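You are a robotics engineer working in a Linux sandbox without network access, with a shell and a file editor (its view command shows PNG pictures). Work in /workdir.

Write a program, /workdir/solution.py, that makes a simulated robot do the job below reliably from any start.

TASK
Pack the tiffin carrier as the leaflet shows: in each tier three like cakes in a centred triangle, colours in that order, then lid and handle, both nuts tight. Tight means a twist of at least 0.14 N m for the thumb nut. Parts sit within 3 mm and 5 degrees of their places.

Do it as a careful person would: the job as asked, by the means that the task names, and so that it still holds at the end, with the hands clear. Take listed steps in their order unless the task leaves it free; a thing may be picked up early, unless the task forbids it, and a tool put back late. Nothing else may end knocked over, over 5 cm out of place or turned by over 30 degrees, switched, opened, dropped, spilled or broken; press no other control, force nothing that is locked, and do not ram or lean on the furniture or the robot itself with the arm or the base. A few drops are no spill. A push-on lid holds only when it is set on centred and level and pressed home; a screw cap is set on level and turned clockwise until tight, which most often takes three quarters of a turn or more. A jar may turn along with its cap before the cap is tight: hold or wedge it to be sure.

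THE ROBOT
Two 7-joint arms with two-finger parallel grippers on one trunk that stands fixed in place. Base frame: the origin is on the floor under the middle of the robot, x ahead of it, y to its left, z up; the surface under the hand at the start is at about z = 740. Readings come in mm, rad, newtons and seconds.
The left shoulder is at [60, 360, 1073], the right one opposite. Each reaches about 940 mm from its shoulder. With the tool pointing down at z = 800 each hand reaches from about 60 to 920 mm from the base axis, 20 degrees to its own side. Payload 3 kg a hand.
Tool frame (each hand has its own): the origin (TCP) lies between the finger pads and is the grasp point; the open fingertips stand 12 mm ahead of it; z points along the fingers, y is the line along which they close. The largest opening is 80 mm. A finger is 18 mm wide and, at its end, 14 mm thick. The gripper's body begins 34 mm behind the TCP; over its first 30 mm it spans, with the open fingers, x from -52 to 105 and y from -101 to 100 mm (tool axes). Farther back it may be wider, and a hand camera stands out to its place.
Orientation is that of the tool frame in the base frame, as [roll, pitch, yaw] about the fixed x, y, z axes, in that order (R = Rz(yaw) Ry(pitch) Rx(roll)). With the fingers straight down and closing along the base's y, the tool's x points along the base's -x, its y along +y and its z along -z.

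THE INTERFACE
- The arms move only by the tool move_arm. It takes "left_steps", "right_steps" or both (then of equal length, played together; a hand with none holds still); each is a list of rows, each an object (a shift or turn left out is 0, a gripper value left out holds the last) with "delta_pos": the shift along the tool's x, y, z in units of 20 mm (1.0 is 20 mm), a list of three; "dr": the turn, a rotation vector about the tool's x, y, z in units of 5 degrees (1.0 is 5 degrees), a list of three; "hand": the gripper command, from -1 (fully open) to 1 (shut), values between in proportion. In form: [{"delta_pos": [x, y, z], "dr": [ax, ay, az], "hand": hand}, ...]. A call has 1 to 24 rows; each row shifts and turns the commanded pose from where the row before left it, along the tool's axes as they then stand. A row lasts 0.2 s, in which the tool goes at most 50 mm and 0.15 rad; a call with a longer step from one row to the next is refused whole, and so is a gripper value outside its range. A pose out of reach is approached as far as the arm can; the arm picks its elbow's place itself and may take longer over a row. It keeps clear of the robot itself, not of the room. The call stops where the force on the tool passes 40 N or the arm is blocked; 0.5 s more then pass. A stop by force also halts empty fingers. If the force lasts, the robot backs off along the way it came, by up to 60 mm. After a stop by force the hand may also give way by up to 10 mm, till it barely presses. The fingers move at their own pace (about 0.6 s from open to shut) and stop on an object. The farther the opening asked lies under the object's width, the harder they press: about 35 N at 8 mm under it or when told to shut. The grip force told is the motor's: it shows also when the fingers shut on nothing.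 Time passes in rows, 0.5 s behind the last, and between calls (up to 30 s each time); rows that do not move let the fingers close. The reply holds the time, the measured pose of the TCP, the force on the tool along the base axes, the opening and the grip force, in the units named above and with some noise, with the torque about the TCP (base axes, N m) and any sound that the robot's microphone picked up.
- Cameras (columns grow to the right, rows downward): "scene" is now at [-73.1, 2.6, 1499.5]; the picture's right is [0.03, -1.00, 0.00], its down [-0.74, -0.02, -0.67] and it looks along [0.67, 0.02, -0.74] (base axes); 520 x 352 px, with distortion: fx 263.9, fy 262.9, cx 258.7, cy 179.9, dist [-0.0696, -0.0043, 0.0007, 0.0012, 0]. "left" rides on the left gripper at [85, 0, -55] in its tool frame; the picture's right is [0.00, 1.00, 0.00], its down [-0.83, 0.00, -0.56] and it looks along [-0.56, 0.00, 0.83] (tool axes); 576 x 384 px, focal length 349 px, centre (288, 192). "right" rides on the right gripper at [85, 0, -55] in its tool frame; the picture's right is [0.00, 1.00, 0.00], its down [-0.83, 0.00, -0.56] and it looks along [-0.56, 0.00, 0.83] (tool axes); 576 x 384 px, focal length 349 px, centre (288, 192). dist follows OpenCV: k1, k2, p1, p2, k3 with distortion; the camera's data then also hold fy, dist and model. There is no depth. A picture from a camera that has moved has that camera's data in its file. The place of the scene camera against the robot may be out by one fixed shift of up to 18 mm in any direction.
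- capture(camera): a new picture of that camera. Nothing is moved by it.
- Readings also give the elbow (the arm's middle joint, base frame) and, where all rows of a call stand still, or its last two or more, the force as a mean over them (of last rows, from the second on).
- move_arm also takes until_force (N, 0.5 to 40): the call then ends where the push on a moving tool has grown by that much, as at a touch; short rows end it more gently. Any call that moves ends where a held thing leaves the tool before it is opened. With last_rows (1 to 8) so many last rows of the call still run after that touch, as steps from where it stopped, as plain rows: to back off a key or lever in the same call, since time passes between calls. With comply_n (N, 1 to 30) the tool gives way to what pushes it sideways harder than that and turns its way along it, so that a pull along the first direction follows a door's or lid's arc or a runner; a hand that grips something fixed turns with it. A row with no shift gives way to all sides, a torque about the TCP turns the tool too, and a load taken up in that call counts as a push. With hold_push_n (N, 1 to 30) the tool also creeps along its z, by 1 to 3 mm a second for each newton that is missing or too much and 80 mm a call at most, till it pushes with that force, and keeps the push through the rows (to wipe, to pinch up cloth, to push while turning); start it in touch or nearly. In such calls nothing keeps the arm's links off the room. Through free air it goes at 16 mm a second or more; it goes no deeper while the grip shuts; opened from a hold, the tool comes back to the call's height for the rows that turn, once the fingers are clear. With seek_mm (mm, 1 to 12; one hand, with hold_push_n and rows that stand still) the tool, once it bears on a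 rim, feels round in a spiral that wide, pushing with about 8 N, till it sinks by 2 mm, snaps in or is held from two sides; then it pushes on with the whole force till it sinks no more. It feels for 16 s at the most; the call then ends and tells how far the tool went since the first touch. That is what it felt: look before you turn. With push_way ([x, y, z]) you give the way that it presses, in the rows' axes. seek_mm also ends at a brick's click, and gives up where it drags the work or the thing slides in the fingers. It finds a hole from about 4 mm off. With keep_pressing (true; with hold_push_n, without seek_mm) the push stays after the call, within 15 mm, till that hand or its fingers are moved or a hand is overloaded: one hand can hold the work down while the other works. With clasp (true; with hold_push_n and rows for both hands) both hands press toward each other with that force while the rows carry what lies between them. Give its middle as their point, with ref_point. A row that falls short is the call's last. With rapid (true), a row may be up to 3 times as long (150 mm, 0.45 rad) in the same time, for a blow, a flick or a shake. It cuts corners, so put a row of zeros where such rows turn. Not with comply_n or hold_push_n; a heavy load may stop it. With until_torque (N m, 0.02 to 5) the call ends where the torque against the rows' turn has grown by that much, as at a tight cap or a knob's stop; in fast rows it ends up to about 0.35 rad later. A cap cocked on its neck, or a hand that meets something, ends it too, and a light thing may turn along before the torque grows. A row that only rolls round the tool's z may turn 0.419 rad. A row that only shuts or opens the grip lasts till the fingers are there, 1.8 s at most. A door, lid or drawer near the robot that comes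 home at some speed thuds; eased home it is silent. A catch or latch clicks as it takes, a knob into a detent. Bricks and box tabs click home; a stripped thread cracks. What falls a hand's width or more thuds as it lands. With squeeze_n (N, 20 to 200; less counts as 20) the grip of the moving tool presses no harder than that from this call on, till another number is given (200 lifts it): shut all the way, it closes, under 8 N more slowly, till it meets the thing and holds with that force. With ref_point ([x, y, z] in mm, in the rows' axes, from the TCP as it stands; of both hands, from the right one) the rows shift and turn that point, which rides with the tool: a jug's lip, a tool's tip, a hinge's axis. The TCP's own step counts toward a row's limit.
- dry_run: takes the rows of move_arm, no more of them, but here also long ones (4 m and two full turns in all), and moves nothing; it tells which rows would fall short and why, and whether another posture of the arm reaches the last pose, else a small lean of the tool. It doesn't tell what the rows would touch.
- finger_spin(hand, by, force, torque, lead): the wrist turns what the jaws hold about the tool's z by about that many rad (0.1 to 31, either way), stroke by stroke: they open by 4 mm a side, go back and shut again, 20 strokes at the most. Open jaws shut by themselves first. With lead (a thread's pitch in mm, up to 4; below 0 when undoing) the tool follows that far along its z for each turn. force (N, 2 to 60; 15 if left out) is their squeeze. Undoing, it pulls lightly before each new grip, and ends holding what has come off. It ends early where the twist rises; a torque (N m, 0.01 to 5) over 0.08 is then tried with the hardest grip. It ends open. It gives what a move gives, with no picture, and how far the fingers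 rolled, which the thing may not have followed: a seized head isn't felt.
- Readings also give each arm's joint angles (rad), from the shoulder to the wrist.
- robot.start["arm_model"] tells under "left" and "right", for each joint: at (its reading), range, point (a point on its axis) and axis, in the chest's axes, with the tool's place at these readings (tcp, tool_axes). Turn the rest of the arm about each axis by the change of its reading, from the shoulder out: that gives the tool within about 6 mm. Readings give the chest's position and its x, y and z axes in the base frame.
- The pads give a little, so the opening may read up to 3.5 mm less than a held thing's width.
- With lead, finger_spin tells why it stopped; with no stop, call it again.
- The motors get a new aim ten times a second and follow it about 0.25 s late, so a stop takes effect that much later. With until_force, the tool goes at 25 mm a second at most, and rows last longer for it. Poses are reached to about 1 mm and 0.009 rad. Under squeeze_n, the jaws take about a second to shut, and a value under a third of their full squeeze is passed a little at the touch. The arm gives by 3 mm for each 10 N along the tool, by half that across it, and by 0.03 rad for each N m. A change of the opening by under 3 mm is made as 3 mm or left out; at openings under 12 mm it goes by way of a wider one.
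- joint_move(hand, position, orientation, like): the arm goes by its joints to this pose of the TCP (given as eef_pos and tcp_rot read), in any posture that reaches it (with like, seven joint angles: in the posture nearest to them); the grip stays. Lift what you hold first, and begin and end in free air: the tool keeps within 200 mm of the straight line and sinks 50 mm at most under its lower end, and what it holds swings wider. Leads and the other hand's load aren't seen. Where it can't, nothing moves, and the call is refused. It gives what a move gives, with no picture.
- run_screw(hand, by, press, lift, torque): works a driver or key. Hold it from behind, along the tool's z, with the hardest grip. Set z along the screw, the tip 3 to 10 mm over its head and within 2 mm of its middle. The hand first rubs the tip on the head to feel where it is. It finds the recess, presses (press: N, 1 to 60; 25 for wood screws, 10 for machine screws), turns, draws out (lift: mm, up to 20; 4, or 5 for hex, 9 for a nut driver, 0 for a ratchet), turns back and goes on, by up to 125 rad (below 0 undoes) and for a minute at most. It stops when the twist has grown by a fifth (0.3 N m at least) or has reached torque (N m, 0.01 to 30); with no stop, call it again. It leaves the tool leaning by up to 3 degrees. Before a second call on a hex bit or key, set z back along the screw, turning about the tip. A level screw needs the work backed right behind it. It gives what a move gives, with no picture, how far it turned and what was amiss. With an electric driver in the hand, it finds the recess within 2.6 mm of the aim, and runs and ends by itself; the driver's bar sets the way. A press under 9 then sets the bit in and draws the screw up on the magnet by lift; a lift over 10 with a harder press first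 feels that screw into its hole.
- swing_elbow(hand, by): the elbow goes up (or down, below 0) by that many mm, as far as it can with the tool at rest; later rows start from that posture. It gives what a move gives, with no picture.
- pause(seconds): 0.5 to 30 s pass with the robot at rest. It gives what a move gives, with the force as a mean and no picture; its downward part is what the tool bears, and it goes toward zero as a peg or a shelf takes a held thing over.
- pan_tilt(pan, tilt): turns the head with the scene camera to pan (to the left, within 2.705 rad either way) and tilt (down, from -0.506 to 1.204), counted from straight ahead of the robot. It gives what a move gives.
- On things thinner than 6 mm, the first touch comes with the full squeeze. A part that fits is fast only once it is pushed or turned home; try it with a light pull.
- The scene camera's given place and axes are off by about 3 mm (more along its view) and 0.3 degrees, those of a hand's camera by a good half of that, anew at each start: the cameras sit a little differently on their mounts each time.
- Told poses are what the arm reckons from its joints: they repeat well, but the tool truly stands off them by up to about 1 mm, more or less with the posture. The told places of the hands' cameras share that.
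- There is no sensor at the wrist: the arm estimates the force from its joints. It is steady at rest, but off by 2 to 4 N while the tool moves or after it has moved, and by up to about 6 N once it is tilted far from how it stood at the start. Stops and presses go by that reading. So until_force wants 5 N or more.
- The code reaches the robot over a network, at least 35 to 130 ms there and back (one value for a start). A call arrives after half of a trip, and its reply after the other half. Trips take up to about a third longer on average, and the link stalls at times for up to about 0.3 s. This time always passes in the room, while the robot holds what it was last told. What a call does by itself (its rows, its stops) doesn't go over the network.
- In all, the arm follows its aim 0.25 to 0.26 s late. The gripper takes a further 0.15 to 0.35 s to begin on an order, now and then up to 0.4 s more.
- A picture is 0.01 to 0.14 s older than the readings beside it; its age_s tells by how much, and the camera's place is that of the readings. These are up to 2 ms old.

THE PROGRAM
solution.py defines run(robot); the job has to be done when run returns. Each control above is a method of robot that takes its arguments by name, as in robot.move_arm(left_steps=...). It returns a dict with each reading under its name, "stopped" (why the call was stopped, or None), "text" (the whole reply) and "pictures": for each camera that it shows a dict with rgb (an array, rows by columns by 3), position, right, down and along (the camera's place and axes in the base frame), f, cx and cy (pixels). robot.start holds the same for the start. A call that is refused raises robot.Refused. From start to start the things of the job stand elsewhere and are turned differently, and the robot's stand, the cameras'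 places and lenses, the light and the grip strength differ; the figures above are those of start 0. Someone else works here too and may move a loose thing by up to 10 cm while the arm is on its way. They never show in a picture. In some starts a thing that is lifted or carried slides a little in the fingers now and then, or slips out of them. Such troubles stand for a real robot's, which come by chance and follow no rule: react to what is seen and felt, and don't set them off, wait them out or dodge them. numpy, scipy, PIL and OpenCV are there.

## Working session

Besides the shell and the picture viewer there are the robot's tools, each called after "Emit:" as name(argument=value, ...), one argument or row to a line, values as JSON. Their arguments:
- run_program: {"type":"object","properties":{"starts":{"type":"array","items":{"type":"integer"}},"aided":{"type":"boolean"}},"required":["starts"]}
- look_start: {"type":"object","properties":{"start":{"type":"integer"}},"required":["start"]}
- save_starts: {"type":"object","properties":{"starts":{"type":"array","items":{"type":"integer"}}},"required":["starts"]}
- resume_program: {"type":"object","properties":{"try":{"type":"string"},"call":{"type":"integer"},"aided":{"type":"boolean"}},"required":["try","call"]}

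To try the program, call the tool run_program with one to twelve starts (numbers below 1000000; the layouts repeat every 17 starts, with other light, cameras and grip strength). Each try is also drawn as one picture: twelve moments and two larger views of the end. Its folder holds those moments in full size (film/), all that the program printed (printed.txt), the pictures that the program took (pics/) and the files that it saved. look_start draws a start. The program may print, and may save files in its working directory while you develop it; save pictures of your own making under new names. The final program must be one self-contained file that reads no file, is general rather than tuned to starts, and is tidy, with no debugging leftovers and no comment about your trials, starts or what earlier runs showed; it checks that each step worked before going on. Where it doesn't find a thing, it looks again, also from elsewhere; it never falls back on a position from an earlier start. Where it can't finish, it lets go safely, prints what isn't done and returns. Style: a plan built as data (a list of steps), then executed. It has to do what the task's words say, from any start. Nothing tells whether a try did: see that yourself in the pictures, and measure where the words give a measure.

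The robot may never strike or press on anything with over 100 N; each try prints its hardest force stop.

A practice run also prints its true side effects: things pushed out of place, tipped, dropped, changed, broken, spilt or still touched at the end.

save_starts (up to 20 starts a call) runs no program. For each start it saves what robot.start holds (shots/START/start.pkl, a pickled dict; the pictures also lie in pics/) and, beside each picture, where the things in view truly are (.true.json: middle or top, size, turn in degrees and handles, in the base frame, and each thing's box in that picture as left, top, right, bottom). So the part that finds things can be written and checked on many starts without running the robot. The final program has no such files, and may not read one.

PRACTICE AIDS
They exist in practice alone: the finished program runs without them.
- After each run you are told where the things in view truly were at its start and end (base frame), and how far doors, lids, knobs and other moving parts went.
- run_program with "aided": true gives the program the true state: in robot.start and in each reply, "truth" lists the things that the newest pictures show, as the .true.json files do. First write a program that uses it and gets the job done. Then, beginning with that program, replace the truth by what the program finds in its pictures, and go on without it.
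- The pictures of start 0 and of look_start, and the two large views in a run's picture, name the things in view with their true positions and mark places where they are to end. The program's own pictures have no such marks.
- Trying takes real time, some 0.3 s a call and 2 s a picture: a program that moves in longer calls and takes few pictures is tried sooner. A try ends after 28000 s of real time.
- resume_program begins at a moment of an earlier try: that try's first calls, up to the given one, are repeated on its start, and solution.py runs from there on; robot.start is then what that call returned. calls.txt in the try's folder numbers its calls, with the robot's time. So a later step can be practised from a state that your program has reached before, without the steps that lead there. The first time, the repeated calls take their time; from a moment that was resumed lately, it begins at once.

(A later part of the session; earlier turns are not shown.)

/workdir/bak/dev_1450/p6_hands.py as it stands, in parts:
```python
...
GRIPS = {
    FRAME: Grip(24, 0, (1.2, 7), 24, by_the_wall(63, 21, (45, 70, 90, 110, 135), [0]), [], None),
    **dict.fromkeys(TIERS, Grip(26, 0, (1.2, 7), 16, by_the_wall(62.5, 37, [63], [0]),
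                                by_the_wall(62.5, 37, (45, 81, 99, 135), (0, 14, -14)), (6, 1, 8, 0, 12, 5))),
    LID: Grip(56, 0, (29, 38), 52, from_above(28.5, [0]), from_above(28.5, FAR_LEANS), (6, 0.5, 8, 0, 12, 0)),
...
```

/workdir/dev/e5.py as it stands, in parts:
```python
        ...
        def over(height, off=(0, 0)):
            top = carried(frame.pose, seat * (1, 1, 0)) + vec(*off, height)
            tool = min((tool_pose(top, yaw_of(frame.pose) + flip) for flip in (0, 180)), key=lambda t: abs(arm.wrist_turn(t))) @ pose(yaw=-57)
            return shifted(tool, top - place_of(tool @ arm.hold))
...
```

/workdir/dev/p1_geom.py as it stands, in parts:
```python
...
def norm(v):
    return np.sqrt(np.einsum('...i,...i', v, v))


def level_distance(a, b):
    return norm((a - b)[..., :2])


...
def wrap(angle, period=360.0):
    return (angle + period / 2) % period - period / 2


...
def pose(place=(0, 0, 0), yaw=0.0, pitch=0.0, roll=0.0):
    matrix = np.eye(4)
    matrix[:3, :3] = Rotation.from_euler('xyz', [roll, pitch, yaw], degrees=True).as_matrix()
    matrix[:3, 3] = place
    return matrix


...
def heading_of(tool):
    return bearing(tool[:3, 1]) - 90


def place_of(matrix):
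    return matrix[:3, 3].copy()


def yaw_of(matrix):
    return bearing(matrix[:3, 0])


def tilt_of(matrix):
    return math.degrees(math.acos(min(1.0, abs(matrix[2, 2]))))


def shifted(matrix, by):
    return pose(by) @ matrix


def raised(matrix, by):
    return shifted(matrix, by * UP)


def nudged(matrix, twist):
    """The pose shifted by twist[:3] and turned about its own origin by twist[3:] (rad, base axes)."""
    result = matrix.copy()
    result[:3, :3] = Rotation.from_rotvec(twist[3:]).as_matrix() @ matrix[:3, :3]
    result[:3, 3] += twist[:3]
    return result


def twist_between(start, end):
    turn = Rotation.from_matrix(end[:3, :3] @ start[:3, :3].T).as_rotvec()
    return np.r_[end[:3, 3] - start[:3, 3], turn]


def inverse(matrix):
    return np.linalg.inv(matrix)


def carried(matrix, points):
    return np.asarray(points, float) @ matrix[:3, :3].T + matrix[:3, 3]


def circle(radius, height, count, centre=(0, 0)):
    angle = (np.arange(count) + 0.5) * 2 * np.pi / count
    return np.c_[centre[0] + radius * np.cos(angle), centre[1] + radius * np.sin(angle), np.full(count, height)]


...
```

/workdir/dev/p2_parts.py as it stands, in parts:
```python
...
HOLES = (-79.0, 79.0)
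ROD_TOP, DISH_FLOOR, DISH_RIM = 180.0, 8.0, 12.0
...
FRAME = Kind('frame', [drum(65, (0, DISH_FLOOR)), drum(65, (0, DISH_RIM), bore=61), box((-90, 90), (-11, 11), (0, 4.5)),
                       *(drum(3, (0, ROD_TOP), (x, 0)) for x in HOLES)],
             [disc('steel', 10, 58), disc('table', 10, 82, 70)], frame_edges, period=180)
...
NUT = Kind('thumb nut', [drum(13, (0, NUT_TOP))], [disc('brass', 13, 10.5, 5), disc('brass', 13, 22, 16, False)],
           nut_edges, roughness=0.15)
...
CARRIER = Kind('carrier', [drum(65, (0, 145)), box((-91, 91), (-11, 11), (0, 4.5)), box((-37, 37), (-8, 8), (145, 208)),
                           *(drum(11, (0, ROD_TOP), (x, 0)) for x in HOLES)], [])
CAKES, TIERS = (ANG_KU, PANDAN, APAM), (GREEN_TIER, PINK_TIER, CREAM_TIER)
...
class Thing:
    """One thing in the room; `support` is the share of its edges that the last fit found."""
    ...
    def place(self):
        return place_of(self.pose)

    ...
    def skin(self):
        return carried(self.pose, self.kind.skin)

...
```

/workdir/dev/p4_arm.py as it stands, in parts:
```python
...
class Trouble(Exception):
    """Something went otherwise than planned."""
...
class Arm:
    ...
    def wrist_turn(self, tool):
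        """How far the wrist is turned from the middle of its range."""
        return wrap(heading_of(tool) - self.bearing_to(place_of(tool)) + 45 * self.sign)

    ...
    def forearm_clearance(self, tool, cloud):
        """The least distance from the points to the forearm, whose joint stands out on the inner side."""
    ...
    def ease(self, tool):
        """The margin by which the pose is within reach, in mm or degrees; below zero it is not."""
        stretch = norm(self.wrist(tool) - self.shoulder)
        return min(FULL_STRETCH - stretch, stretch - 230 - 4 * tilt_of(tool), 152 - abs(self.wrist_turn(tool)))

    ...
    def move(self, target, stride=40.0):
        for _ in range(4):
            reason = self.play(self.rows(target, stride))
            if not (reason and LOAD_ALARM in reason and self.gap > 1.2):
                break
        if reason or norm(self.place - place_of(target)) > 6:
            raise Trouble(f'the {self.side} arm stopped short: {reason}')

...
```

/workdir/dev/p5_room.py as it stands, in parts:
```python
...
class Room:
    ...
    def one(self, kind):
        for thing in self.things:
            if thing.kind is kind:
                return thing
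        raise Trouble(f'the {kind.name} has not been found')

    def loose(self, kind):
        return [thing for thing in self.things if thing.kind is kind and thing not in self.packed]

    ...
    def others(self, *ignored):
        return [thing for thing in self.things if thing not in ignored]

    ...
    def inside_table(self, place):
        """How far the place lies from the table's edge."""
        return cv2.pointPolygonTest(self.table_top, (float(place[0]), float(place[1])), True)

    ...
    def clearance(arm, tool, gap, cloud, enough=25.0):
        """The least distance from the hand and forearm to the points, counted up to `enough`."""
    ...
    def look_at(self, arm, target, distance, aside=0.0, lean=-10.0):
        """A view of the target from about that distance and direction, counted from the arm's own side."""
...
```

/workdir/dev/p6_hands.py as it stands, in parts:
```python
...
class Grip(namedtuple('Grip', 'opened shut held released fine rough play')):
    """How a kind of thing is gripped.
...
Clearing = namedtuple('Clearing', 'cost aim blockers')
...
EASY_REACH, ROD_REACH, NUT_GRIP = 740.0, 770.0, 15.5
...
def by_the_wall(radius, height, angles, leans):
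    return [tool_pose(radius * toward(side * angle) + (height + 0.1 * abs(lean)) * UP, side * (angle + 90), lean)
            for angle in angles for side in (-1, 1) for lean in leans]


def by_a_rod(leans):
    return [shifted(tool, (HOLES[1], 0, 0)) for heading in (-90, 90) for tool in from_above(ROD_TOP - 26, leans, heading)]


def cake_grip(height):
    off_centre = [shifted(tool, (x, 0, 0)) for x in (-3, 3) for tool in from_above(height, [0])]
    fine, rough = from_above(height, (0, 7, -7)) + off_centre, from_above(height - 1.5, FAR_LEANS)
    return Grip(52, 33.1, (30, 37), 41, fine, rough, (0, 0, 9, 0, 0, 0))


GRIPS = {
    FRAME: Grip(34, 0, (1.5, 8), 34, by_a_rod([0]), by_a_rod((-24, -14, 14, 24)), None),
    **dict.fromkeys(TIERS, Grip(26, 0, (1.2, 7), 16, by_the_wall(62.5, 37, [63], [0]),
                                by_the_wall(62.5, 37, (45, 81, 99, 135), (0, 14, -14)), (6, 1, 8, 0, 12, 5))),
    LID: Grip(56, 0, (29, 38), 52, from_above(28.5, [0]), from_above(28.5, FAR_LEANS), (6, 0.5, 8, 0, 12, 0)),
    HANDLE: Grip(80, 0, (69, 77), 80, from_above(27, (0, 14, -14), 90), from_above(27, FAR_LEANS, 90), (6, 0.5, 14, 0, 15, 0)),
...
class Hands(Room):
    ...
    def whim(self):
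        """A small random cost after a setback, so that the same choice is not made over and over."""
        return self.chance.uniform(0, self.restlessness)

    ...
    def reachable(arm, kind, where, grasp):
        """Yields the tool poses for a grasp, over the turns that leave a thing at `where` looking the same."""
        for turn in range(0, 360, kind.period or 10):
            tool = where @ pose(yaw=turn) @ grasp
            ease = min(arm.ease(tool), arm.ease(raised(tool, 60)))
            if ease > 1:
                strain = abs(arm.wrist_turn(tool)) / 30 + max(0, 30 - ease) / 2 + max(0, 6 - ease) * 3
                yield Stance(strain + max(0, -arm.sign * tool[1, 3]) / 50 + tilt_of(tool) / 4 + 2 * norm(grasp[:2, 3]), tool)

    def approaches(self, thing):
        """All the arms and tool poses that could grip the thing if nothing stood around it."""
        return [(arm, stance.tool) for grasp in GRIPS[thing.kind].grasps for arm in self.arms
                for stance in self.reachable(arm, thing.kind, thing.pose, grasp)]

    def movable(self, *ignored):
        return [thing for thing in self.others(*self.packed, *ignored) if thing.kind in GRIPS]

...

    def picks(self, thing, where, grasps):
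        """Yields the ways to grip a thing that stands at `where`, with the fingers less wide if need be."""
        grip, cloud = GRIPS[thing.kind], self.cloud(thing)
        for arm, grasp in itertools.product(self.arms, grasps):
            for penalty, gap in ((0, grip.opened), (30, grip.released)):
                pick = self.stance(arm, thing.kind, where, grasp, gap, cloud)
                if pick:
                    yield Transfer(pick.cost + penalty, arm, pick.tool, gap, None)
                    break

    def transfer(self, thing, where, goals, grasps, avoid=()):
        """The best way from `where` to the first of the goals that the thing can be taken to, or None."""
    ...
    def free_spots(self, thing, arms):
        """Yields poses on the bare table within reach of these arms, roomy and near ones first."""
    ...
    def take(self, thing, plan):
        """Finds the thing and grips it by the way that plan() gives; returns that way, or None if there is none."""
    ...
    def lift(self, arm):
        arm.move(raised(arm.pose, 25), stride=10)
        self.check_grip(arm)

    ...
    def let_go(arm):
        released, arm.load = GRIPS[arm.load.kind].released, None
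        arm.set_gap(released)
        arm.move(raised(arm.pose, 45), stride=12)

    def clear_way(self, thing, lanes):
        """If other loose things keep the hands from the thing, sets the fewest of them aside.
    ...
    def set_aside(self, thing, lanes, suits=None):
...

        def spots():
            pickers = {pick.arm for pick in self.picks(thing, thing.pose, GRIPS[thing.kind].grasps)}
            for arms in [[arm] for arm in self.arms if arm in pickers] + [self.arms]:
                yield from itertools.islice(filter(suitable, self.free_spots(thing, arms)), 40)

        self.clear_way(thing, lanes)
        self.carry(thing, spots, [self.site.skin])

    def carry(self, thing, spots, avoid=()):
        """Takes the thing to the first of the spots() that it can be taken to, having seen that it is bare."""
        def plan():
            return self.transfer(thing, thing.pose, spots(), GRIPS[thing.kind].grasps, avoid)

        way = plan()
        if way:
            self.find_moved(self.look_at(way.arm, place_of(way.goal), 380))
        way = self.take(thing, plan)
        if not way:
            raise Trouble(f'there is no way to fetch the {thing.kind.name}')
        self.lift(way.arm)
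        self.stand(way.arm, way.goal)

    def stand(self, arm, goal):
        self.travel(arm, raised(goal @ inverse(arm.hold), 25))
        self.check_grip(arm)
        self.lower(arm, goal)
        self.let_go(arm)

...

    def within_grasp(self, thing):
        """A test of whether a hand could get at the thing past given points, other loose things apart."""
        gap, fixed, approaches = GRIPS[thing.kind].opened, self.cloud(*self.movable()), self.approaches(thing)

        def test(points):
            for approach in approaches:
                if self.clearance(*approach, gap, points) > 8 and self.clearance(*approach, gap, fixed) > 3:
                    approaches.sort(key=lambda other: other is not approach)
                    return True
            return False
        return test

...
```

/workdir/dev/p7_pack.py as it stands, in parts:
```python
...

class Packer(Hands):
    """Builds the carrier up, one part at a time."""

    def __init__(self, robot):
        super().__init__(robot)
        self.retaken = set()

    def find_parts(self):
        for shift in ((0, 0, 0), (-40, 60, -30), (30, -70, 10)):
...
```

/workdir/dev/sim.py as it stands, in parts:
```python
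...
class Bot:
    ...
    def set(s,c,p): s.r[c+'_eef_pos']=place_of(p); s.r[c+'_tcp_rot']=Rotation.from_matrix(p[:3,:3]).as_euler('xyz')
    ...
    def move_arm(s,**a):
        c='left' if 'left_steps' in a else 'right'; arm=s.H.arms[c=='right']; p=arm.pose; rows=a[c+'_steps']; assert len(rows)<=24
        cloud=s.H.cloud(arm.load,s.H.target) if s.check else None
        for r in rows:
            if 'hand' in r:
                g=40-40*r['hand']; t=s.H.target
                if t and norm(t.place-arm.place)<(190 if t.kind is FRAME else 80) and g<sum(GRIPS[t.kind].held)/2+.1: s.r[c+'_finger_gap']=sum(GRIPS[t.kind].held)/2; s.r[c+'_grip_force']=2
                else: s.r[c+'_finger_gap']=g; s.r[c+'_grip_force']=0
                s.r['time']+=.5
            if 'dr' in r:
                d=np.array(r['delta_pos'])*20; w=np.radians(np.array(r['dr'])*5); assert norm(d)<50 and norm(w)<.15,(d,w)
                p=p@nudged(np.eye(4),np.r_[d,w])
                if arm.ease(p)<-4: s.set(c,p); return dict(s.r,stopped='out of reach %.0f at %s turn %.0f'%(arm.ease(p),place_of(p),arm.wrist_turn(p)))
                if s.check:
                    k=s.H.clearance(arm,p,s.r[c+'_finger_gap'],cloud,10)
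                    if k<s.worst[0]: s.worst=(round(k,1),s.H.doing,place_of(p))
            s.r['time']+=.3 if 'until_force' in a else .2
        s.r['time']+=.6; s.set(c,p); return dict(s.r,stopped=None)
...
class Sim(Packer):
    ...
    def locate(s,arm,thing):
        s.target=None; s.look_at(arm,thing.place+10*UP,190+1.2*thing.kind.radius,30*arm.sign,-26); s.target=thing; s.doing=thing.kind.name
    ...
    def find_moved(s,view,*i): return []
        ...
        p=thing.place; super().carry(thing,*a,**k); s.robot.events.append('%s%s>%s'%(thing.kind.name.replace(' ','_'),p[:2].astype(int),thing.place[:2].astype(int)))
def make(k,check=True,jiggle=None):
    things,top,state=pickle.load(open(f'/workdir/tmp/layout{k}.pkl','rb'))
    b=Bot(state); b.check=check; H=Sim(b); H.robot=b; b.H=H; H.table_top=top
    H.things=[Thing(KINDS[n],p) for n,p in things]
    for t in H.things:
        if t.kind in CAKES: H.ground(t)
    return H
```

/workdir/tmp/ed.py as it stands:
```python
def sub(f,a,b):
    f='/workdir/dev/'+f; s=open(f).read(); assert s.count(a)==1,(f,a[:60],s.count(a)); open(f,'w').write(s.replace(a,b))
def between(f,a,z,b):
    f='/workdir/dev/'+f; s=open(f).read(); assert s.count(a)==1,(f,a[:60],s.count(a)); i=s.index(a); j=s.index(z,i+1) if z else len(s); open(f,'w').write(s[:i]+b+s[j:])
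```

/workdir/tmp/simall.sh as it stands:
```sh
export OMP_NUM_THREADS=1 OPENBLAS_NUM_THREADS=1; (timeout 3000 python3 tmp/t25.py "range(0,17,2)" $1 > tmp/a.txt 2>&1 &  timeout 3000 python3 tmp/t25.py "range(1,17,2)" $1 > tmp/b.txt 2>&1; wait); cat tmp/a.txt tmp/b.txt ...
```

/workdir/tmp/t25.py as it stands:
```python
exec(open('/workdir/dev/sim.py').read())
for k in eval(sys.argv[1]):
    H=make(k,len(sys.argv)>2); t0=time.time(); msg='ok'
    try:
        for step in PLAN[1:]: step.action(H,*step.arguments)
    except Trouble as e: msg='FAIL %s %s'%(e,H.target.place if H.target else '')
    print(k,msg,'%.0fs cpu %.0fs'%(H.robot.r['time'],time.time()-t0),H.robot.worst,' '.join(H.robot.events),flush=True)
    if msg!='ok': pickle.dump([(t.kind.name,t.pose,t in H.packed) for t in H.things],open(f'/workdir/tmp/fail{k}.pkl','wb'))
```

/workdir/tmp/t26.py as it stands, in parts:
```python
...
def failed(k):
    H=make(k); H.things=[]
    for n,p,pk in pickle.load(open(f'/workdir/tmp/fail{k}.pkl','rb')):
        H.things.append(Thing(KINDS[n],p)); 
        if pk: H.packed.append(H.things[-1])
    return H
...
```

View /workdir/runs/051_start3/film.png

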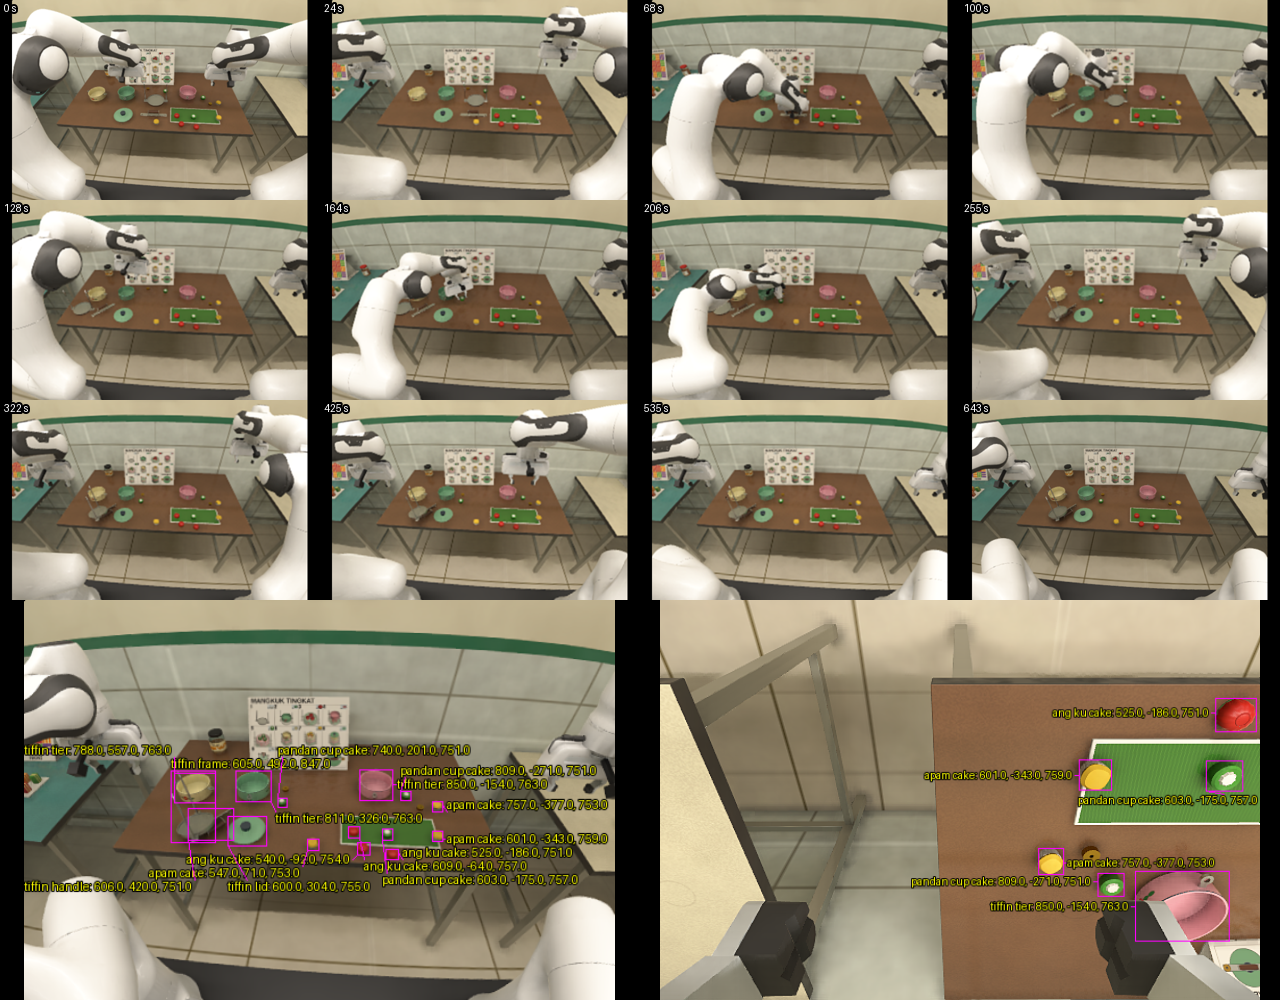

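```bash
cd /workdir; cat runs/051_start3/notes.txt | cut -c1-200 | head -60; grep -n "held thing" runs/051_start3/log.txt | cut -c1-200; cat runs/051_start12/notes.txt | cut -c1-200; tail -28 runs/051_start12/log.txt | cut -c1-170
```

```text
[10] 60s l under gap 80.0 grip 0.1 Fz -0.5 handle [614.16  94.8  738.89] yaw 91.4 in hand [-1.41 -0.34 77.6 ] tilt 0.0 sup 0.97/945
        handle [615.48  94.92 737.55] yaw 91.5 in hand [-2.74 -0.27 78.92] tilt 0.0 sup 1.00/236
[10] 68s l taken gap 73.9 grip 24.2 Fz 1.2 handle [615.01  94.9  740.  ] yaw 91.5 in hand [-0.21 -0.01 27.  ] tilt 0.1 sup 0.97/945
        5.12
[13] 99s l under gap 33.9 grip 0.1 Fz -1.4 frame [760.46  91.52 738.11] yaw 91.7  tilt 0.0 sup 0.93/1276
        frame [761.5   91.14 738.16] yaw 91.1  tilt 0.1 sup 0.99/223
[13] 105s l taken gap 6.4 grip 24.1 Fz -0.9 frame [761.06  91.36 740.  ] yaw 91.8  tilt 0.1 sup 0.93/1276
        330.74
[16] 142s l under gap 52.0 grip 0.2 Fz -1.1 green cake [870.51  21.39 739.51] yaw 0.0 in hand [-39.61   0.9   62.46] tilt 0.0 sup 0.97/325
        green cake [873.64  22.99 739.33] yaw 0.0 in hand [-37.76  -1.67  63.99] tilt 0.0 sup 0.96/115
[16] 152s l taken gap 33.4 grip 2.4 Fz -4.5 green cake [873.06  22.18 740.  ] yaw 0.0 in hand [-10.6   -1.48  20.91] tilt 0.0 sup 0.97/325
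        101.70
[19] 187s l under gap 44.0 grip 0.0 Fz -1.6 thumb nut [896.59 167.05 739.64] yaw -0.0 in hand [26.63 -0.41 64.29] tilt 0.0 sup 1.00/228
        thumb nut [897.05 167.64 738.71] yaw 0.0 in hand [26.69  0.25 65.28] tilt 0.0 sup 1.00/76
[19] 194s l taken gap 25.0 grip 23.9 Fz -0.6 thumb nut [897.99 167.48 740.  ] yaw 0.0 in hand [ 5.2   0.42 17.71] tilt 0.1 sup 1.00/228
        57.33
[22] 222s l under gap 33.9 grip 0.0 Fz -0.9 frame [639.22 619.66 738.43] yaw 91.0  tilt 0.2 sup 0.93/1276
        frame [637.85 619.92 737.57] yaw 91.0  tilt 0.1 sup 0.97/446
[22] 229s l taken gap 6.4 grip 24.1 Fz 0.4 frame [638.57 619.8  740.  ] yaw 91.0  tilt 0.2 sup 0.93/1276
        330.70
TROUBLE 233.1 the left arm stopped short: stopped in row 7 (left hand): the held thing left the tool; the commanded pose is now the measured one
TROUBLE 326.7 not found: frame, handle
TROUBLE 425.1 not found: frame, handle
TROUBLE 524.8 not found: frame, handle
TROUBLE 632.1 not found: frame, handle
102:[22] 233.1 l move_arm n15   -> [657.6 527.5 954.7] h -31.8 t 24.3 F [ 2.4  4.3 -1.9] M [-0.32  0.31  0.15] gap 0.0 grip 19.1 stopped in row 7 (left hand): the held thing left the tool; the command
[10] 47s l under gap 80.0 grip 0.0 Fz 0.3 handle [591.4  119.01 740.93] yaw 107.4 in hand [-0.31 -0.79 76.87] tilt 0.0 sup 0.98/602
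        handle [589.81 118.08 742.81] yaw 107.5 in hand [ 1.49 -1.21 74.99] tilt 0.0 sup 1.00/236
[10] 54s l taken gap 74.0 grip 22.5 Fz 0.1 handle [590.37 118.42 740.  ] yaw 107.5 in hand [-0.09  0.26 26.9 ] tilt 0.1 sup 0.98/602
        5.44
[13] 83s l under gap 33.8 grip 0.1 Fz 0.3 frame [752.42  35.69 742.43] yaw 18.0  tilt 0.0 sup 0.96/1320
        frame [752.43  38.85 742.56] yaw 17.6  tilt 0.0 sup 1.00/213
[13] 89s l taken gap 6.4 grip 24.1 Fz 0.3 frame [752.43  38.85 740.  ] yaw 17.6  tilt 0.0 sup 0.96/1320
        328.39
[13] 93.0 l move_arm n4   -> [603.8  17.6 954.6] h -72.4 t 24.3 F [ 1.5 -0.4 -6.2] M [-0.02  0.38 -0.28] gap 6.8 grip 23.2  <left joints allow a turn about the tool's z o
[13] 94.1 l move_arm n3   -> [604.6  17.5 921.1] h -71.8 t 24.1 F [ 0.5 -1.5 -5.7] M [-0.01  0.45 -0.18] gap 6.6 grip 23.0  <left joints allow a turn about the tool's z o
[13] 95.7 l move_arm n5  {'until_force': 10} -> [603.8  17.1 906.2] h -72.3 t 23.8 F [-1.8 -0.1 -3.4] M [-0.03  0.09  0.03] gap 6.2 grip 22.8  <left joints allow a turn a
[13] 96.7 l move_arm n2   -> [603.6  16.9 904.2] h -71.8 t 24.2 F [-1.3  0.1 -1.9] M [ 0.03  0.15 -0.01] gap 6.2 grip 22.9  <left joints allow a turn about the tool's z o
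[13] 97.6 l move_arm n2   -> [603.5  17.8 904.2] h -72.4 t 24.2 F [-0.1 -0.3 -3.7] M [-0.03  0.21 -0.12] gap 6.2 grip 22.9  <left joints allow a turn about the tool's z o
[13] 98.6 l move_arm n2   -> [603.9  17.7 905.2] h -71.9 t 23.7 F [ 0.4 -1.2 -3.3] M [ 0.1   0.24 -0.13] gap 6.2 grip 22.8  <left joints allow a turn about the tool's z o
[13] 99.8 l move_arm n2   -> [603.7  16.7 904.7] h -72.0 t 23.8 F [ 0.6  0.4 -3.1] M [-0.1   0.33 -0.17] gap 6.2 grip 22.7  <left joints allow a turn about the tool's z o
[13] 100.7 l move_arm n2   -> [603.8  17.5 905. ] h -72.6 t 24.3 F [-1.4 -2.2 -1.3] M [ 0.14  0.12 -0.22] gap 6.2 grip 23.0  <left joints allow a turn about the tool's z 
[13] 102.3 l move_arm n12  {'until_force': 6} -> [604.   17.4 902.2] h -72.4 t 24.4 F [ 0.4  0.  -2.9] M [ 0.01  0.26 -0.15] gap 6.2 grip 22.9 stopped in row 5 (left hand
[13] 103.7 l move_arm n2 [34.0]  -> [604.2  17.3 902.3] h -72.4 t 24.2 F [-0.3  0.6  0.6] M [-0.08  0.1  -0.11] gap 34.2 grip 0.1  <left joints allow a turn about the too
[13] 105.2 l move_arm n5   -> [603.9  17.7 946.8] h -72.2 t 24.2 F [-1.  -0.1 -0.3] M [ 0.02  0.   -0.27] gap 34.2 grip 0.0  <left joints allow a turn about the tool's z 
[13] 106.2 l move_arm n2   -> [604.2  17.6 962.1] h -72.4 t 24.1 F [ 0.1 -0.9  0.5] M [ 0.17  0.   -0.38] gap 34.2 grip 0.0  <left joints allow a turn about the tool's z 
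[13] 110.1 l move_arm n17   -> [661.5  38.2 964.8] h 2.8 t 17.6 F [-0.6  1.5 -0.1] M [-0.31  0.   -0.01] gap 34.2 grip 0.1  <left joints allow a turn about the tool's z o
[13] 111.9 l move_arm n2 [80.0]  -> [661.6  38.3 964.8] h 2.8 t 17.6 F [-0.8  1.5 -0.3] M [-0.31  0.    0.01] gap 80.0 grip 0.0  <left joints allow a turn about the tool'
[14] 114.7 l move_arm n9   -> [658.4  23.7 981.6] h 53.5 t 12.0 F [-0.8  0.3  0.8] M [-0.13 -0.12 -0.15] gap 80.0 grip 0.1  <left joints allow a turn about the tool's z o
[15] 118.5 l move_arm n16   -> [580.   96.9 947.4] h -27.1 t 15.0 F [0.1 0.5 1.1] M [ 0.07  0.06 -0.19] gap 80.0 grip 0.1  <left joints allow a turn about the tool's z of
[16] 120.3 l move_arm n6   -> [663.   54.1 982.3] h -27.1 t 17.2 F [ 0.1  0.1 -0.3] M [ 0.02  0.05 -0.17] gap 80.0 grip 0.1  <left joints allow a turn about the tool's z 
[17] 123.7 l move_arm n14   -> [689.2  75.4 981.6] h -116.5 t 12.4 F [-1.3 -2.2  0. ] M [ 0.12 -0.24 -0.02] gap 80.0 grip 0.0  <left joints allow a turn about the tool's 
[18] 126.9 l move_arm n13   -> [705.3  36.2 980.3] h -202.0 t 12.0 F [-0.5 -1.5  0. ] M [ 0.21  0.04 -0.11] gap 80.0 grip 0.0  <left joints allow a turn about the tool's 
[19] 131.9 l move_arm n15   -> [ 572.1  286.8 1047.2] h -97.3 t 13.9 F [ 0.5 -1.3  0.4] M [ 0.16  0.07 -0.07] gap 80.0 grip 0.1  <left joints allow a turn about the tool'
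[19] 135.5 l move_arm n15   -> [ 449.7  520.8 1110.2] h 0.3 t 0.1 F [-0.7 -0.5 -0.6] M [ 0.1  -0.09 -0.14] gap 80.0 grip 0.0  <left joints allow a turn about the tool's z
[19] 139.6 r move_arm n17   -> [655.3  69.6 980.6] h -46.4 t 12.1 F [-1.  -1.8  0.2] M [0.23 0.   0.16] gap 80.0 grip 0.0  <right joints allow a turn about the tool's z o
[20] 143.4 r move_arm n16   -> [587.1 -12.5 946.8] h 33.3 t 15.1 F [ 0.3 -0.3  1.7] M [0.05 0.37 0.04] gap 80.0 grip 0.1  <right joints allow a turn about the tool's z of
[21] 145.0 r move_arm n5   -> [644.1  25.3 979.2] h 33.4 t 9.2 F [-1.4 -1.  -0.4] M [ 0.12 -0.11  0.07] gap 80.0 grip 0.0  <right joints allow a turn about the tool's z o
[22] 148.4 r move_arm n14   -> [694.   22.4 980.9] h -236.6 t 12.4 F [-1.5 -0.1  0.1] M [ 0.18 -0.05  0.08] gap 80.0 grip 0.1  <right joints allow a turn about the tool's
[23] 151.6 r move_arm n13   -> [704.7  61.6 980.3] h -151.6 t 12.0 F [-2.3 -1.2  1. ] M [ 0.2  -0.1   0.05] gap 80.0 grip 0.1  <right joints allow a turn about the tool's
[24] 156.7 r move_arm n16   -> [ 568.7 -248.  1049.5] h -262.8 t 14.2 F [-0.3  1.5 -0.2] M [-0.06  0.23  0.2 ] gap 80.0 grip 0.1  <right joints allow a turn about the too
[24] 160.2 r move_arm n15   -> [ 449.5 -519.3 1110.1] h -0.0 t 0.1 F [-2.2  1.2  2.4] M [0.   0.   0.13] gap 80.0 grip 0.1  <right joints allow a turn about the tool's z 
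```

```bash
cd /workdir && cat tmp/simall.out | cut -c1-260; pkill -f t25.py; cat > tmp/e.py <<'E'
exec(open('/workdir/tmp/ed.py').read())
f='p6_hands.py'
between(f,"def by_a_rod(leans):","def cake_grip","")
sub(f,"    FRAME: Grip(34, 0, (1.5, 8), 34, by_a_rod([0]), by_a_rod((-24, -14, 14, 24)), None),\n",
"    FRAME: Grip(24, 0, (1.2, 7), 24, by_the_wall(63, 21, (45, 70, 90, 110, 135), [0]),\n                by_the_wall(63, 21, (45, 70, 90, 110, 135), (14, -14)), None),\n")
sub(f,"for thing in self.others(*self.packed, *ignored) if thing.kind in GRIPS]","for thing in self.others(*self.packed, *ignored) if thing.kind in GRIPS and thing.kind is not FRAME]")
sub(f,"tilt_of(tool) / 4 + 2 * norm(grasp[:2, 3]), tool)","tilt_of(tool) / 4 + off_centre, tool)")
sub(f,"        for turn in range(0, 360, kind.period or 10):\n            tool = where","        off_centre = 2 * norm(grasp[:2, 3]) * (kind in CAKES)\n        for turn in range(0, 360, kind.period or 10):\n            tool = where")
between(f,"        def spots():","    def stand(",'''        def spots():
            pickers = {pick.arm for pick in self.picks(thing, thing.pose, grasps)}
            for arms in [[arm] for arm in self.arms if arm in pickers] + [self.arms]:
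                yield from itertools.islice(filter(suitable, self.free_spots(thing, arms)), 40)

        def plan():
            return self.transfer(thing, thing.pose, spots(), grasps, [self.site.skin])

        self.clear_way(thing, lanes)
        grasps = GRIPS[thing.kind].grasps
        way = plan()
        if way:
            self.find_moved(self.look_at(way.arm, place_of(way.goal), 380))
        way = self.take(thing, plan)
        if not way:
            raise Trouble(f'there is no way to fetch the {thing.kind.name}')
        self.lift(way.arm)
        self.stand(way.arm, way.goal)

''')
between(f,"    def within_grasp(self",None,'''
# ---------------------------------------------------------------- making room for the carrier

FRAME_OUTLINE = np.vstack([circle(65, 0, 36), *(circle(14, 0, 8, (x, 0)) for x in HOLES)])


def effort(start, end):
    """How far the frame's rim travels from one pose to another."""
    return norm(twist_between(start, end) * (1, 1, 0, 0, 0, 90))


def slide_poses(start, end):
    twist = twist_between(start, end)
    return [nudged(start, share * twist) for share in np.linspace(0, 1, int(effort(start, end) / 20) + 2)]


def track_of(start, end):
    """Points on the table that the frame passes over."""
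    return np.vstack([carried(where, FRAME_OUTLINE) for where in slide_poses(start, end)])[:, :2]


class Site(Hands):
    """Slides the frame, which is too heavy to be carried by its rim, to where the hands can work on it."""

    def within_grasp(self, thing):
        """A search for a lane by which a hand gets at the thing past given points, other loose things apart."""
        gap, fixed = GRIPS[thing.kind].opened, self.cloud(self.one(FRAME), *self.movable())
        lanes = [functools.partial(self.clearance, arm, tool, gap) for arm, tool in self.approaches(thing)]

        def lane_past(points):
            found = next((lane for lane in lanes if lane(points) > 8 and lane(fixed) > 3), None)
            lanes.sort(key=lambda lane: lane is not found)
            return found
        return lane_past

    def strain_at(self, site):
        """How much the arms would have to stretch for a carrier at this site."""
        centre, *rods = carried(site, [(x, 0, 0) for x in (0, *HOLES)])
        near, far = sorted(level_distance(centre, arm.shoulder) for arm in self.arms)
        rod = max(min(level_distance(rod, arm.shoulder) for arm in self.arms) for rod in rods)
        return 8 * max(0, far - EASY_REACH) + 15 * max(0, rod - ROD_REACH, near - EASY_REACH)

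    def slide_grip(self, goal, *gone):
        """The best grip that slides the frame all the way to the goal, once some things are gone; or None."""
        frame = self.one(FRAME)
        cloud, poses = self.cloud(frame, *gone), slide_poses(frame.pose, goal)
        for pick in sorted(self.picks(frame, frame.pose, GRIPS[FRAME].grasps, *gone), key=lambda pick: pick.cost):
            arm, grasp = pick.arm, inverse(frame.pose) @ pick.tool
            turns = [arm.wrist_turn(where @ grasp) for where in poses]
            if np.abs(np.diff(turns)).max() < 90 and all(arm.ease(where @ grasp) > 5 for where in poses):
                if all(self.clearance(arm, where @ grasp, pick.gap, np.vstack([cloud, carried(where, RODS)])) > 3 for where in poses):
                    return pick
        return None

    def plan_slide(self, lanes_past, strain, drawback):
        """The best goal for the frame and the things on its track; strain(goal) and drawback(goal, those things) add to the cost."""
        frame, best = self.one(FRAME), Clearing(np.inf, self.one(FRAME).pose, [])
        feet = {thing: cKDTree(thing.skin[:, :2]) for thing in self.others(frame)}
        yielding = {thing for thing, lane_past in lanes_past.items() if lane_past(frame.skin)}
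        margins = {thing: min(foot.query(track_of(frame.pose, frame.pose))[0].min() - 1, 30 if thing in yielding else 14)
                   for thing, foot in feet.items()}
        goals = [shifted(frame.pose, (x, y, 0)) @ pose(yaw=turn)
                 for x in range(-300, 61, 20) for y in range(-360, 361, 20) for turn in (0, -45, 45, -90, 90)]
        efforts = np.array([effort(frame.pose, goal) for goal in goals])
        costs = efforts / 2 + 60 * (efforts > 1) + [strain(goal) + 10 * self.whim() for goal in goals]
        for cost, goal in sorted(zip(costs, goals), key=lambda choice: choice[0]):
            if cost >= best.cost:
                break
            track = track_of(frame.pose, goal)
            blockers = [thing for thing, foot in feet.items() if foot.query(track, distance_upper_bound=30)[0].min() < margins[thing]]
            cost += 100 * len(blockers)
            if cost < best.cost and set(blockers) <= yielding and self.inside_table(place_of(goal)) > 100:
                cost += drawback(goal, blockers)
                if cost < best.cost and (effort(frame.pose, goal) < 1 or self.slide_grip(goal, *blockers)):
                    best = Clearing(cost, goal, blockers)
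        return best

    def slide_frame(self, slide, lanes):
        frame, start = self.one(FRAME), self.one(FRAME).pose
        if effort(start, slide.aim) < 1:
            return
        track = cKDTree(track_of(start, slide.aim))

        def off_track(points):
            return track.query(points[:, :2])[0].min() - 30

        for thing in sorted(slide.blockers, key=lambda thing: thing.place[0]):
            if off_track(thing.skin) < 0:
                self.set_aside(thing, {**lanes, frame: off_track})
        way = self.take(frame, lambda: self.slide_grip(slide.aim) if effort(start, frame.pose) < 10 else None)
        if not way or min(off_track(thing.skin) for thing in self.others(frame)) < -28:
            raise Trouble('the frame cannot be slid as planned')
        for where in slide_poses(frame.pose, slide.aim):
            way.arm.move(raised(where, 3) @ inverse(way.arm.hold), stride=8)
        way.arm.move(raised(way.arm.pose, -3), stride=8)
        self.let_go(way.arm)
        self.locate(way.arm, frame)

    def make_room(self):
        """Chooses the carrier's site and slides the frame there, having fetched what the carrier would hem in."""
        frame = self.one(FRAME)

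        def hemmed_in(site, gone):
            carrier = carried(site, CARRIER.skin)
            return [thing for thing, lane_past in lanes_past.items()
                    if thing not in gone and not lane_past(carrier) and lane_past(carrier[:0])]

        def burden(site, gone):
            return sum(100 if lanes_past[thing](frame.skin) else 400 for thing in hemmed_in(site, gone))

        for rounds_left in range(6, -1, -1):
            lanes_past = {thing: self.within_grasp(thing) for thing in self.movable()}
            slide = self.plan_slide(lanes_past, self.strain_at, burden)
            self.site = Thing(CARRIER, slide.aim)
            thing = min(hemmed_in(slide.aim, slide.blockers), key=lambda thing: not lanes_past[thing](frame.skin), default=None)
            if not thing or not rounds_left:
                break
            lane_past = lanes_past[thing]
            siding = self.plan_slide(lanes_past, lambda _: 0, lambda goal, _: 0 if lane_past(carried(goal, RODS)) else np.inf)
            lane = lane_past(carried(siding.aim, RODS))
            self.slide_frame(siding, {thing: lane})
            self.set_aside(thing, {})
        self.slide_frame(slide, {})
''')
sub(f,"FRAME_OUTLINE = np.vstack","RODS = FRAME.skin[FRAME.skin[:, 2] > DISH_RIM + 1]\nFRAME_OUTLINE = np.vstack")
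sub(f,"    def picks(self, thing, where, grasps):","    def picks(self, thing, where, grasps, *gone):")
sub(f,"        grip, cloud = GRIPS[thing.kind], self.cloud(thing)\n","        grip, cloud = GRIPS[thing.kind], self.cloud(thing, *gone)\n")
sub('p7_pack.py',"class Packer(Hands):","class Packer(Site):")
between('sim.py',"    def carry(","def make(",'''    def slide_frame(s,d,lanes):
        p=s.one(FRAME).pose.copy(); super().slide_frame(d,lanes); effort(p,d.aim)>1 and s.robot.events.append('SLIDE%s%+d'%(place_of(d.aim)[:2].astype(int),round(wrap(yaw_of(d.aim)-yaw_of(p)))))
    def set_aside(s,thing,*a,**k):
        p=thing.place; super().set_aside(thing,*a,**k); s.robot.events.append('%s%s>%s'%(thing.kind.name.replace(' ','_'),p[:2].astype(int),thing.place[:2].astype(int)))
''')
sub('sim.py',"<(190 if t.kind is FRAME else 80)","<80")
E
python3 tmp/e.py; timeout 575 sh tmp/simall.sh
```

```text
0 ok 902s cpu 51s (99, '') thumb_nut[ 743 -331]>[700 -99] thumb_nut[858 352]>[759 360]
2 ok 1045s cpu 72s (99, '') frame[676 -9]>[680 40] thumb_nut[ 793 -150]>[ 719 -380] red_cake[818 -46]>[799 -99] handle[576 -10]>[620 260] thumb_nut[ 719 -380]>[519 -39] thumb_nut[861 336]>[760 339]
4 ok 1050s cpu 41s (99, '') handle[567 36]>[759 440] frame[675 -6]>[599 -39] red_cake[ 514 -456]>[ 540 -540] green_cake[831 15]>[720 140] yellow_cake[ 891 -298]>[ 739 -259] thumb_nut[893 335]>[760 339]
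6 ok 968s cpu 33s (99, '') frame[698 45]>[679 -19] green_cake[ 672 -446]>[ 760 -440] thumb_nut[880 468]>[759 440] thumb_nut[ 869 -296]>[ 760 -360]
8 ok 936s cpu 42s (99, '') red_cake[796 64]>[740 199] yellow_cake[ 652 -165]>[719 199]
10 ok 967s cpu 39s (99, '') red_cake[ 485 -265]>[700 220] green_cake[ 555 -468]>[ 539 -540] yellow_cake[491 -99]>[500 -59]
12 FAIL there is no way to fetch the thumb nut [890.8 -63.06 739.98] 874s cpu 33s (99, '') handle[590 118]>[660 400] frame[752 34]>[679 39] red_cake[ 700 -310]>[ 659 -500]
14 ok 907s cpu 34s (99, '') frame[722 43]>[700 20] green_cake[ 611 -274]>[679 240]
16 ok 946s cpu 60s (99, '') frame[605 39]>[579 40] green_cake[ 540 -289]>[ 640 -179] yellow_cake[ 399 -397]>[ 640 -180]
1 ok 908s cpu 46s (99, '') frame[667 49]>[620 100] green_cake[794 -43]>[ 719 -120]
3 ok 1107s cpu 95s (99, '') handle[614 94]>[640 459] frame[760 90]>[639 619] green_cake[871 22]>[739 200] thumb_nut[896 168]>[820 200] frame[639 619]>[659 60] red_cake[540 -92]>[759 319] thumb_nut[820 200]>[759 260]
5 ok 947s cpu 52s (99, '') frame[652 118]>[620 119] handle[516 115]>[560 339] thumb_nut[771 -8]>[700 -80]
7 ok 905s cpu 33s (99, '') frame[709 16]>[659 20] yellow_cake[ 498 -399]>[619 239]
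9 ok 1042s cpu 57s (99, '') handle[559 164]>[580 479] frame[675 142]>[820 539] thumb_nut[876 101]>[739 240] frame[820 539]>[599 140] thumb_nut[739 240]>[760 300] thumb_nut[ 840 -212]>[ 739 -219]
11 ok 1038s cpu 83s (99, '') frame[641 -58]>[639 -39] red_cake[ 447 -285]>[720 199] yellow_cake[ 608 -327]>[ 460 -100] thumb_nut[749 -52]>[ 739 -279] thumb_nut[642 124]>[600 180]
13 ok 901s cpu 55s (99, '') handle[587 142]>[740 460] frame[751 130]>[619 120]
15 ok 1069s cpu 38s (99, '') handle[623 51]>[639 340] frame[740 0]>[679 40] pink_tier[ 839 -274]>[ 820 -320] red_cake[ 861 -105]>[ 760 -219] green_cake[ 711 -460]>[ 720 -539] green_cake[ 590 -451]>[ 599 -540] thumb_nut[873 340]>[760 340]
0 ok 902s cpu 51s (99, '') thumb_nut[ 743 -331]>[700 -99] thumb_nut[858 352]>[759 360]
2 ok 1012s cpu 51s (99, '') handle[576 -10]>[740 420] SLIDE[616 10]+0 thumb_nut[ 793 -150]>[ 719 -380] red_cake[818 -46]>[799 -99] thumb_nut[861 336]>[759 339]
4 ok 1088s cpu 62s (99, '') red_cake[502 62]>[739 380] handle[567 36]>[580 340] SLIDE[555 -6]+0 red_cake[ 514 -456]>[ 540 -540] green_cake[831 15]>[720 139] yellow_cake[ 891 -298]>[ 739 -259] thumb_nut[893 335]>[760 340]
6 ok 988s cpu 41s (99, '') SLIDE[678 45]-45 green_cake[ 672 -446]>[ 760 -440] thumb_nut[880 468]>[760 440] thumb_nut[ 869 -296]>[ 759 -360]
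8 ok 936s cpu 53s (99, '') red_cake[796 64]>[740 199] yellow_cake[ 652 -165]>[719 199]
10 ok 967s cpu 45s (99, '') red_cake[ 485 -265]>[700 220] green_cake[ 555 -468]>[ 539 -540] yellow_cake[491 -99]>[500 -59]
12 FAIL there is no way to fetch the thumb nut [890.8 -63.06 739.98] 883s cpu 37s (99, '') handle[590 118]>[660 400] SLIDE[672 34]+0 red_cake[ 700 -310]>[ 659 -500]
14 ok 946s cpu 40s (99, '') pink_tier[ 749 -127]>[599 360] SLIDE[702 3]+0 green_cake[ 611 -274]>[680 219]
16 ok 955s cpu 59s (99, '') SLIDE[585 39]+0 green_cake[ 540 -289]>[ 640 -180] yellow_cake[ 399 -397]>[ 640 -180]
1 ok 904s cpu 49s (99, '') SLIDE[627 89]+0 green_cake[794 -43]>[ 720 -120]
3 ok 1211s cpu 114s (99, '') green_tier[809 325]>[720 400] SLIDE[800 190]+0 green_cake[871 22]>[719 279] SLIDE[820 30]+0 thumb_nut[896 168]>[819 240] handle[614 94]>[619 199] SLIDE[660 70]+45 red_cake[540 -92]>[760 379] pink_tier[ 849 -155]>[ 819 -119]
5 ok 895s cpu 55s (99, '') thumb_nut[771 -8]>[740 319]
7 ok 928s cpu 50s (99, '') SLIDE[669 36]+0 yellow_cake[ 498 -399]>[440 -19] thumb_nut[ 658 -343]>[ 620 -179]
9 ok 1099s cpu 102s (99, '') green_tier[771 386]>[820 479] SLIDE[735 302]+0 thumb_nut[876 101]>[720 59] handle[559 164]>[580 479] SLIDE[615 122]-45 thumb_nut[720 59]>[739 340] thumb_nut[ 840 -212]>[ 740 -219]
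11 ok 1043s cpu 88s (99, '') SLIDE[641 -38]+0 red_cake[ 447 -285]>[720 200] yellow_cake[ 608 -327]>[ 460 -100] thumb_nut[749 -52]>[ 739 -279] thumb_nut[642 124]>[599 180]
13 ok 895s cpu 61s (99, '') handle[587 142]>[740 460] SLIDE[611 130]+45
15 ok 1085s cpu 47s (99, '') handle[623 51]>[639 340] SLIDE[680 40]+0 pink_tier[ 839 -274]>[ 820 -319] red_cake[ 861 -105]>[ 759 -219] green_cake[ 711 -460]>[ 720 -540] green_cake[ 590 -451]>[ 600 -540] thumb_nut[873 340]>[760 339]
```

```bash
cd /workdir && cat > tmp/t69.py <<'E'
exec(open('/workdir/tmp/t26.py').read().split("if __name__")[0])
H=failed(12); t=max(H.loose(NUT),key=lambda t:t.place[0])
for arm,tool in H.approaches(t): print(arm.side,round(heading_of(tool)),round(tilt_of(tool)),round(arm.ease(tool),1),'fore',round(arm.forearm_clearance(tool,H.cloud(t)),1),{o.kind.name:round(float(H.clearance(arm,tool,44,o.skin,12)),1) for o in H.others(t) if H.clearance(arm,tool,44,o.skin,12)<7})
E
python3 tmp/t69.py | cut -c1-250
```

```text
right -180 46 3.4 fore -62.6 {'frame': -42.2, 'lid': -30.3, 'handle': -21.6, 'green tier': -39.4, 'pink tier': -62.6, 'cream tier': -62.2, 'red cake': -11.8, 'green cake': -48.4, 'yellow cake': -3.4}
right -170 46 5.1 fore -62.6 {'frame': -44.8, 'lid': -62.6, 'handle': -56.8, 'green tier': -2.3, 'pink tier': -41.3, 'cream tier': -62.6, 'green cake': -15.4, 'yellow cake': -34.6}
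right -160 46 5.4 fore -56.0 {'frame': -2.8, 'lid': -40.9, 'handle': -19.4, 'green tier': -13.2, 'pink tier': -52.9, 'cream tier': -56.0, 'green cake': -20.5, 'yellow cake': -5.9, 'thumb nut': 5.7}
right -150 46 5.0 fore -21.0 {'lid': -21.0, 'handle': 5.7, 'pink tier': 6.0, 'cream tier': -19.1}
```

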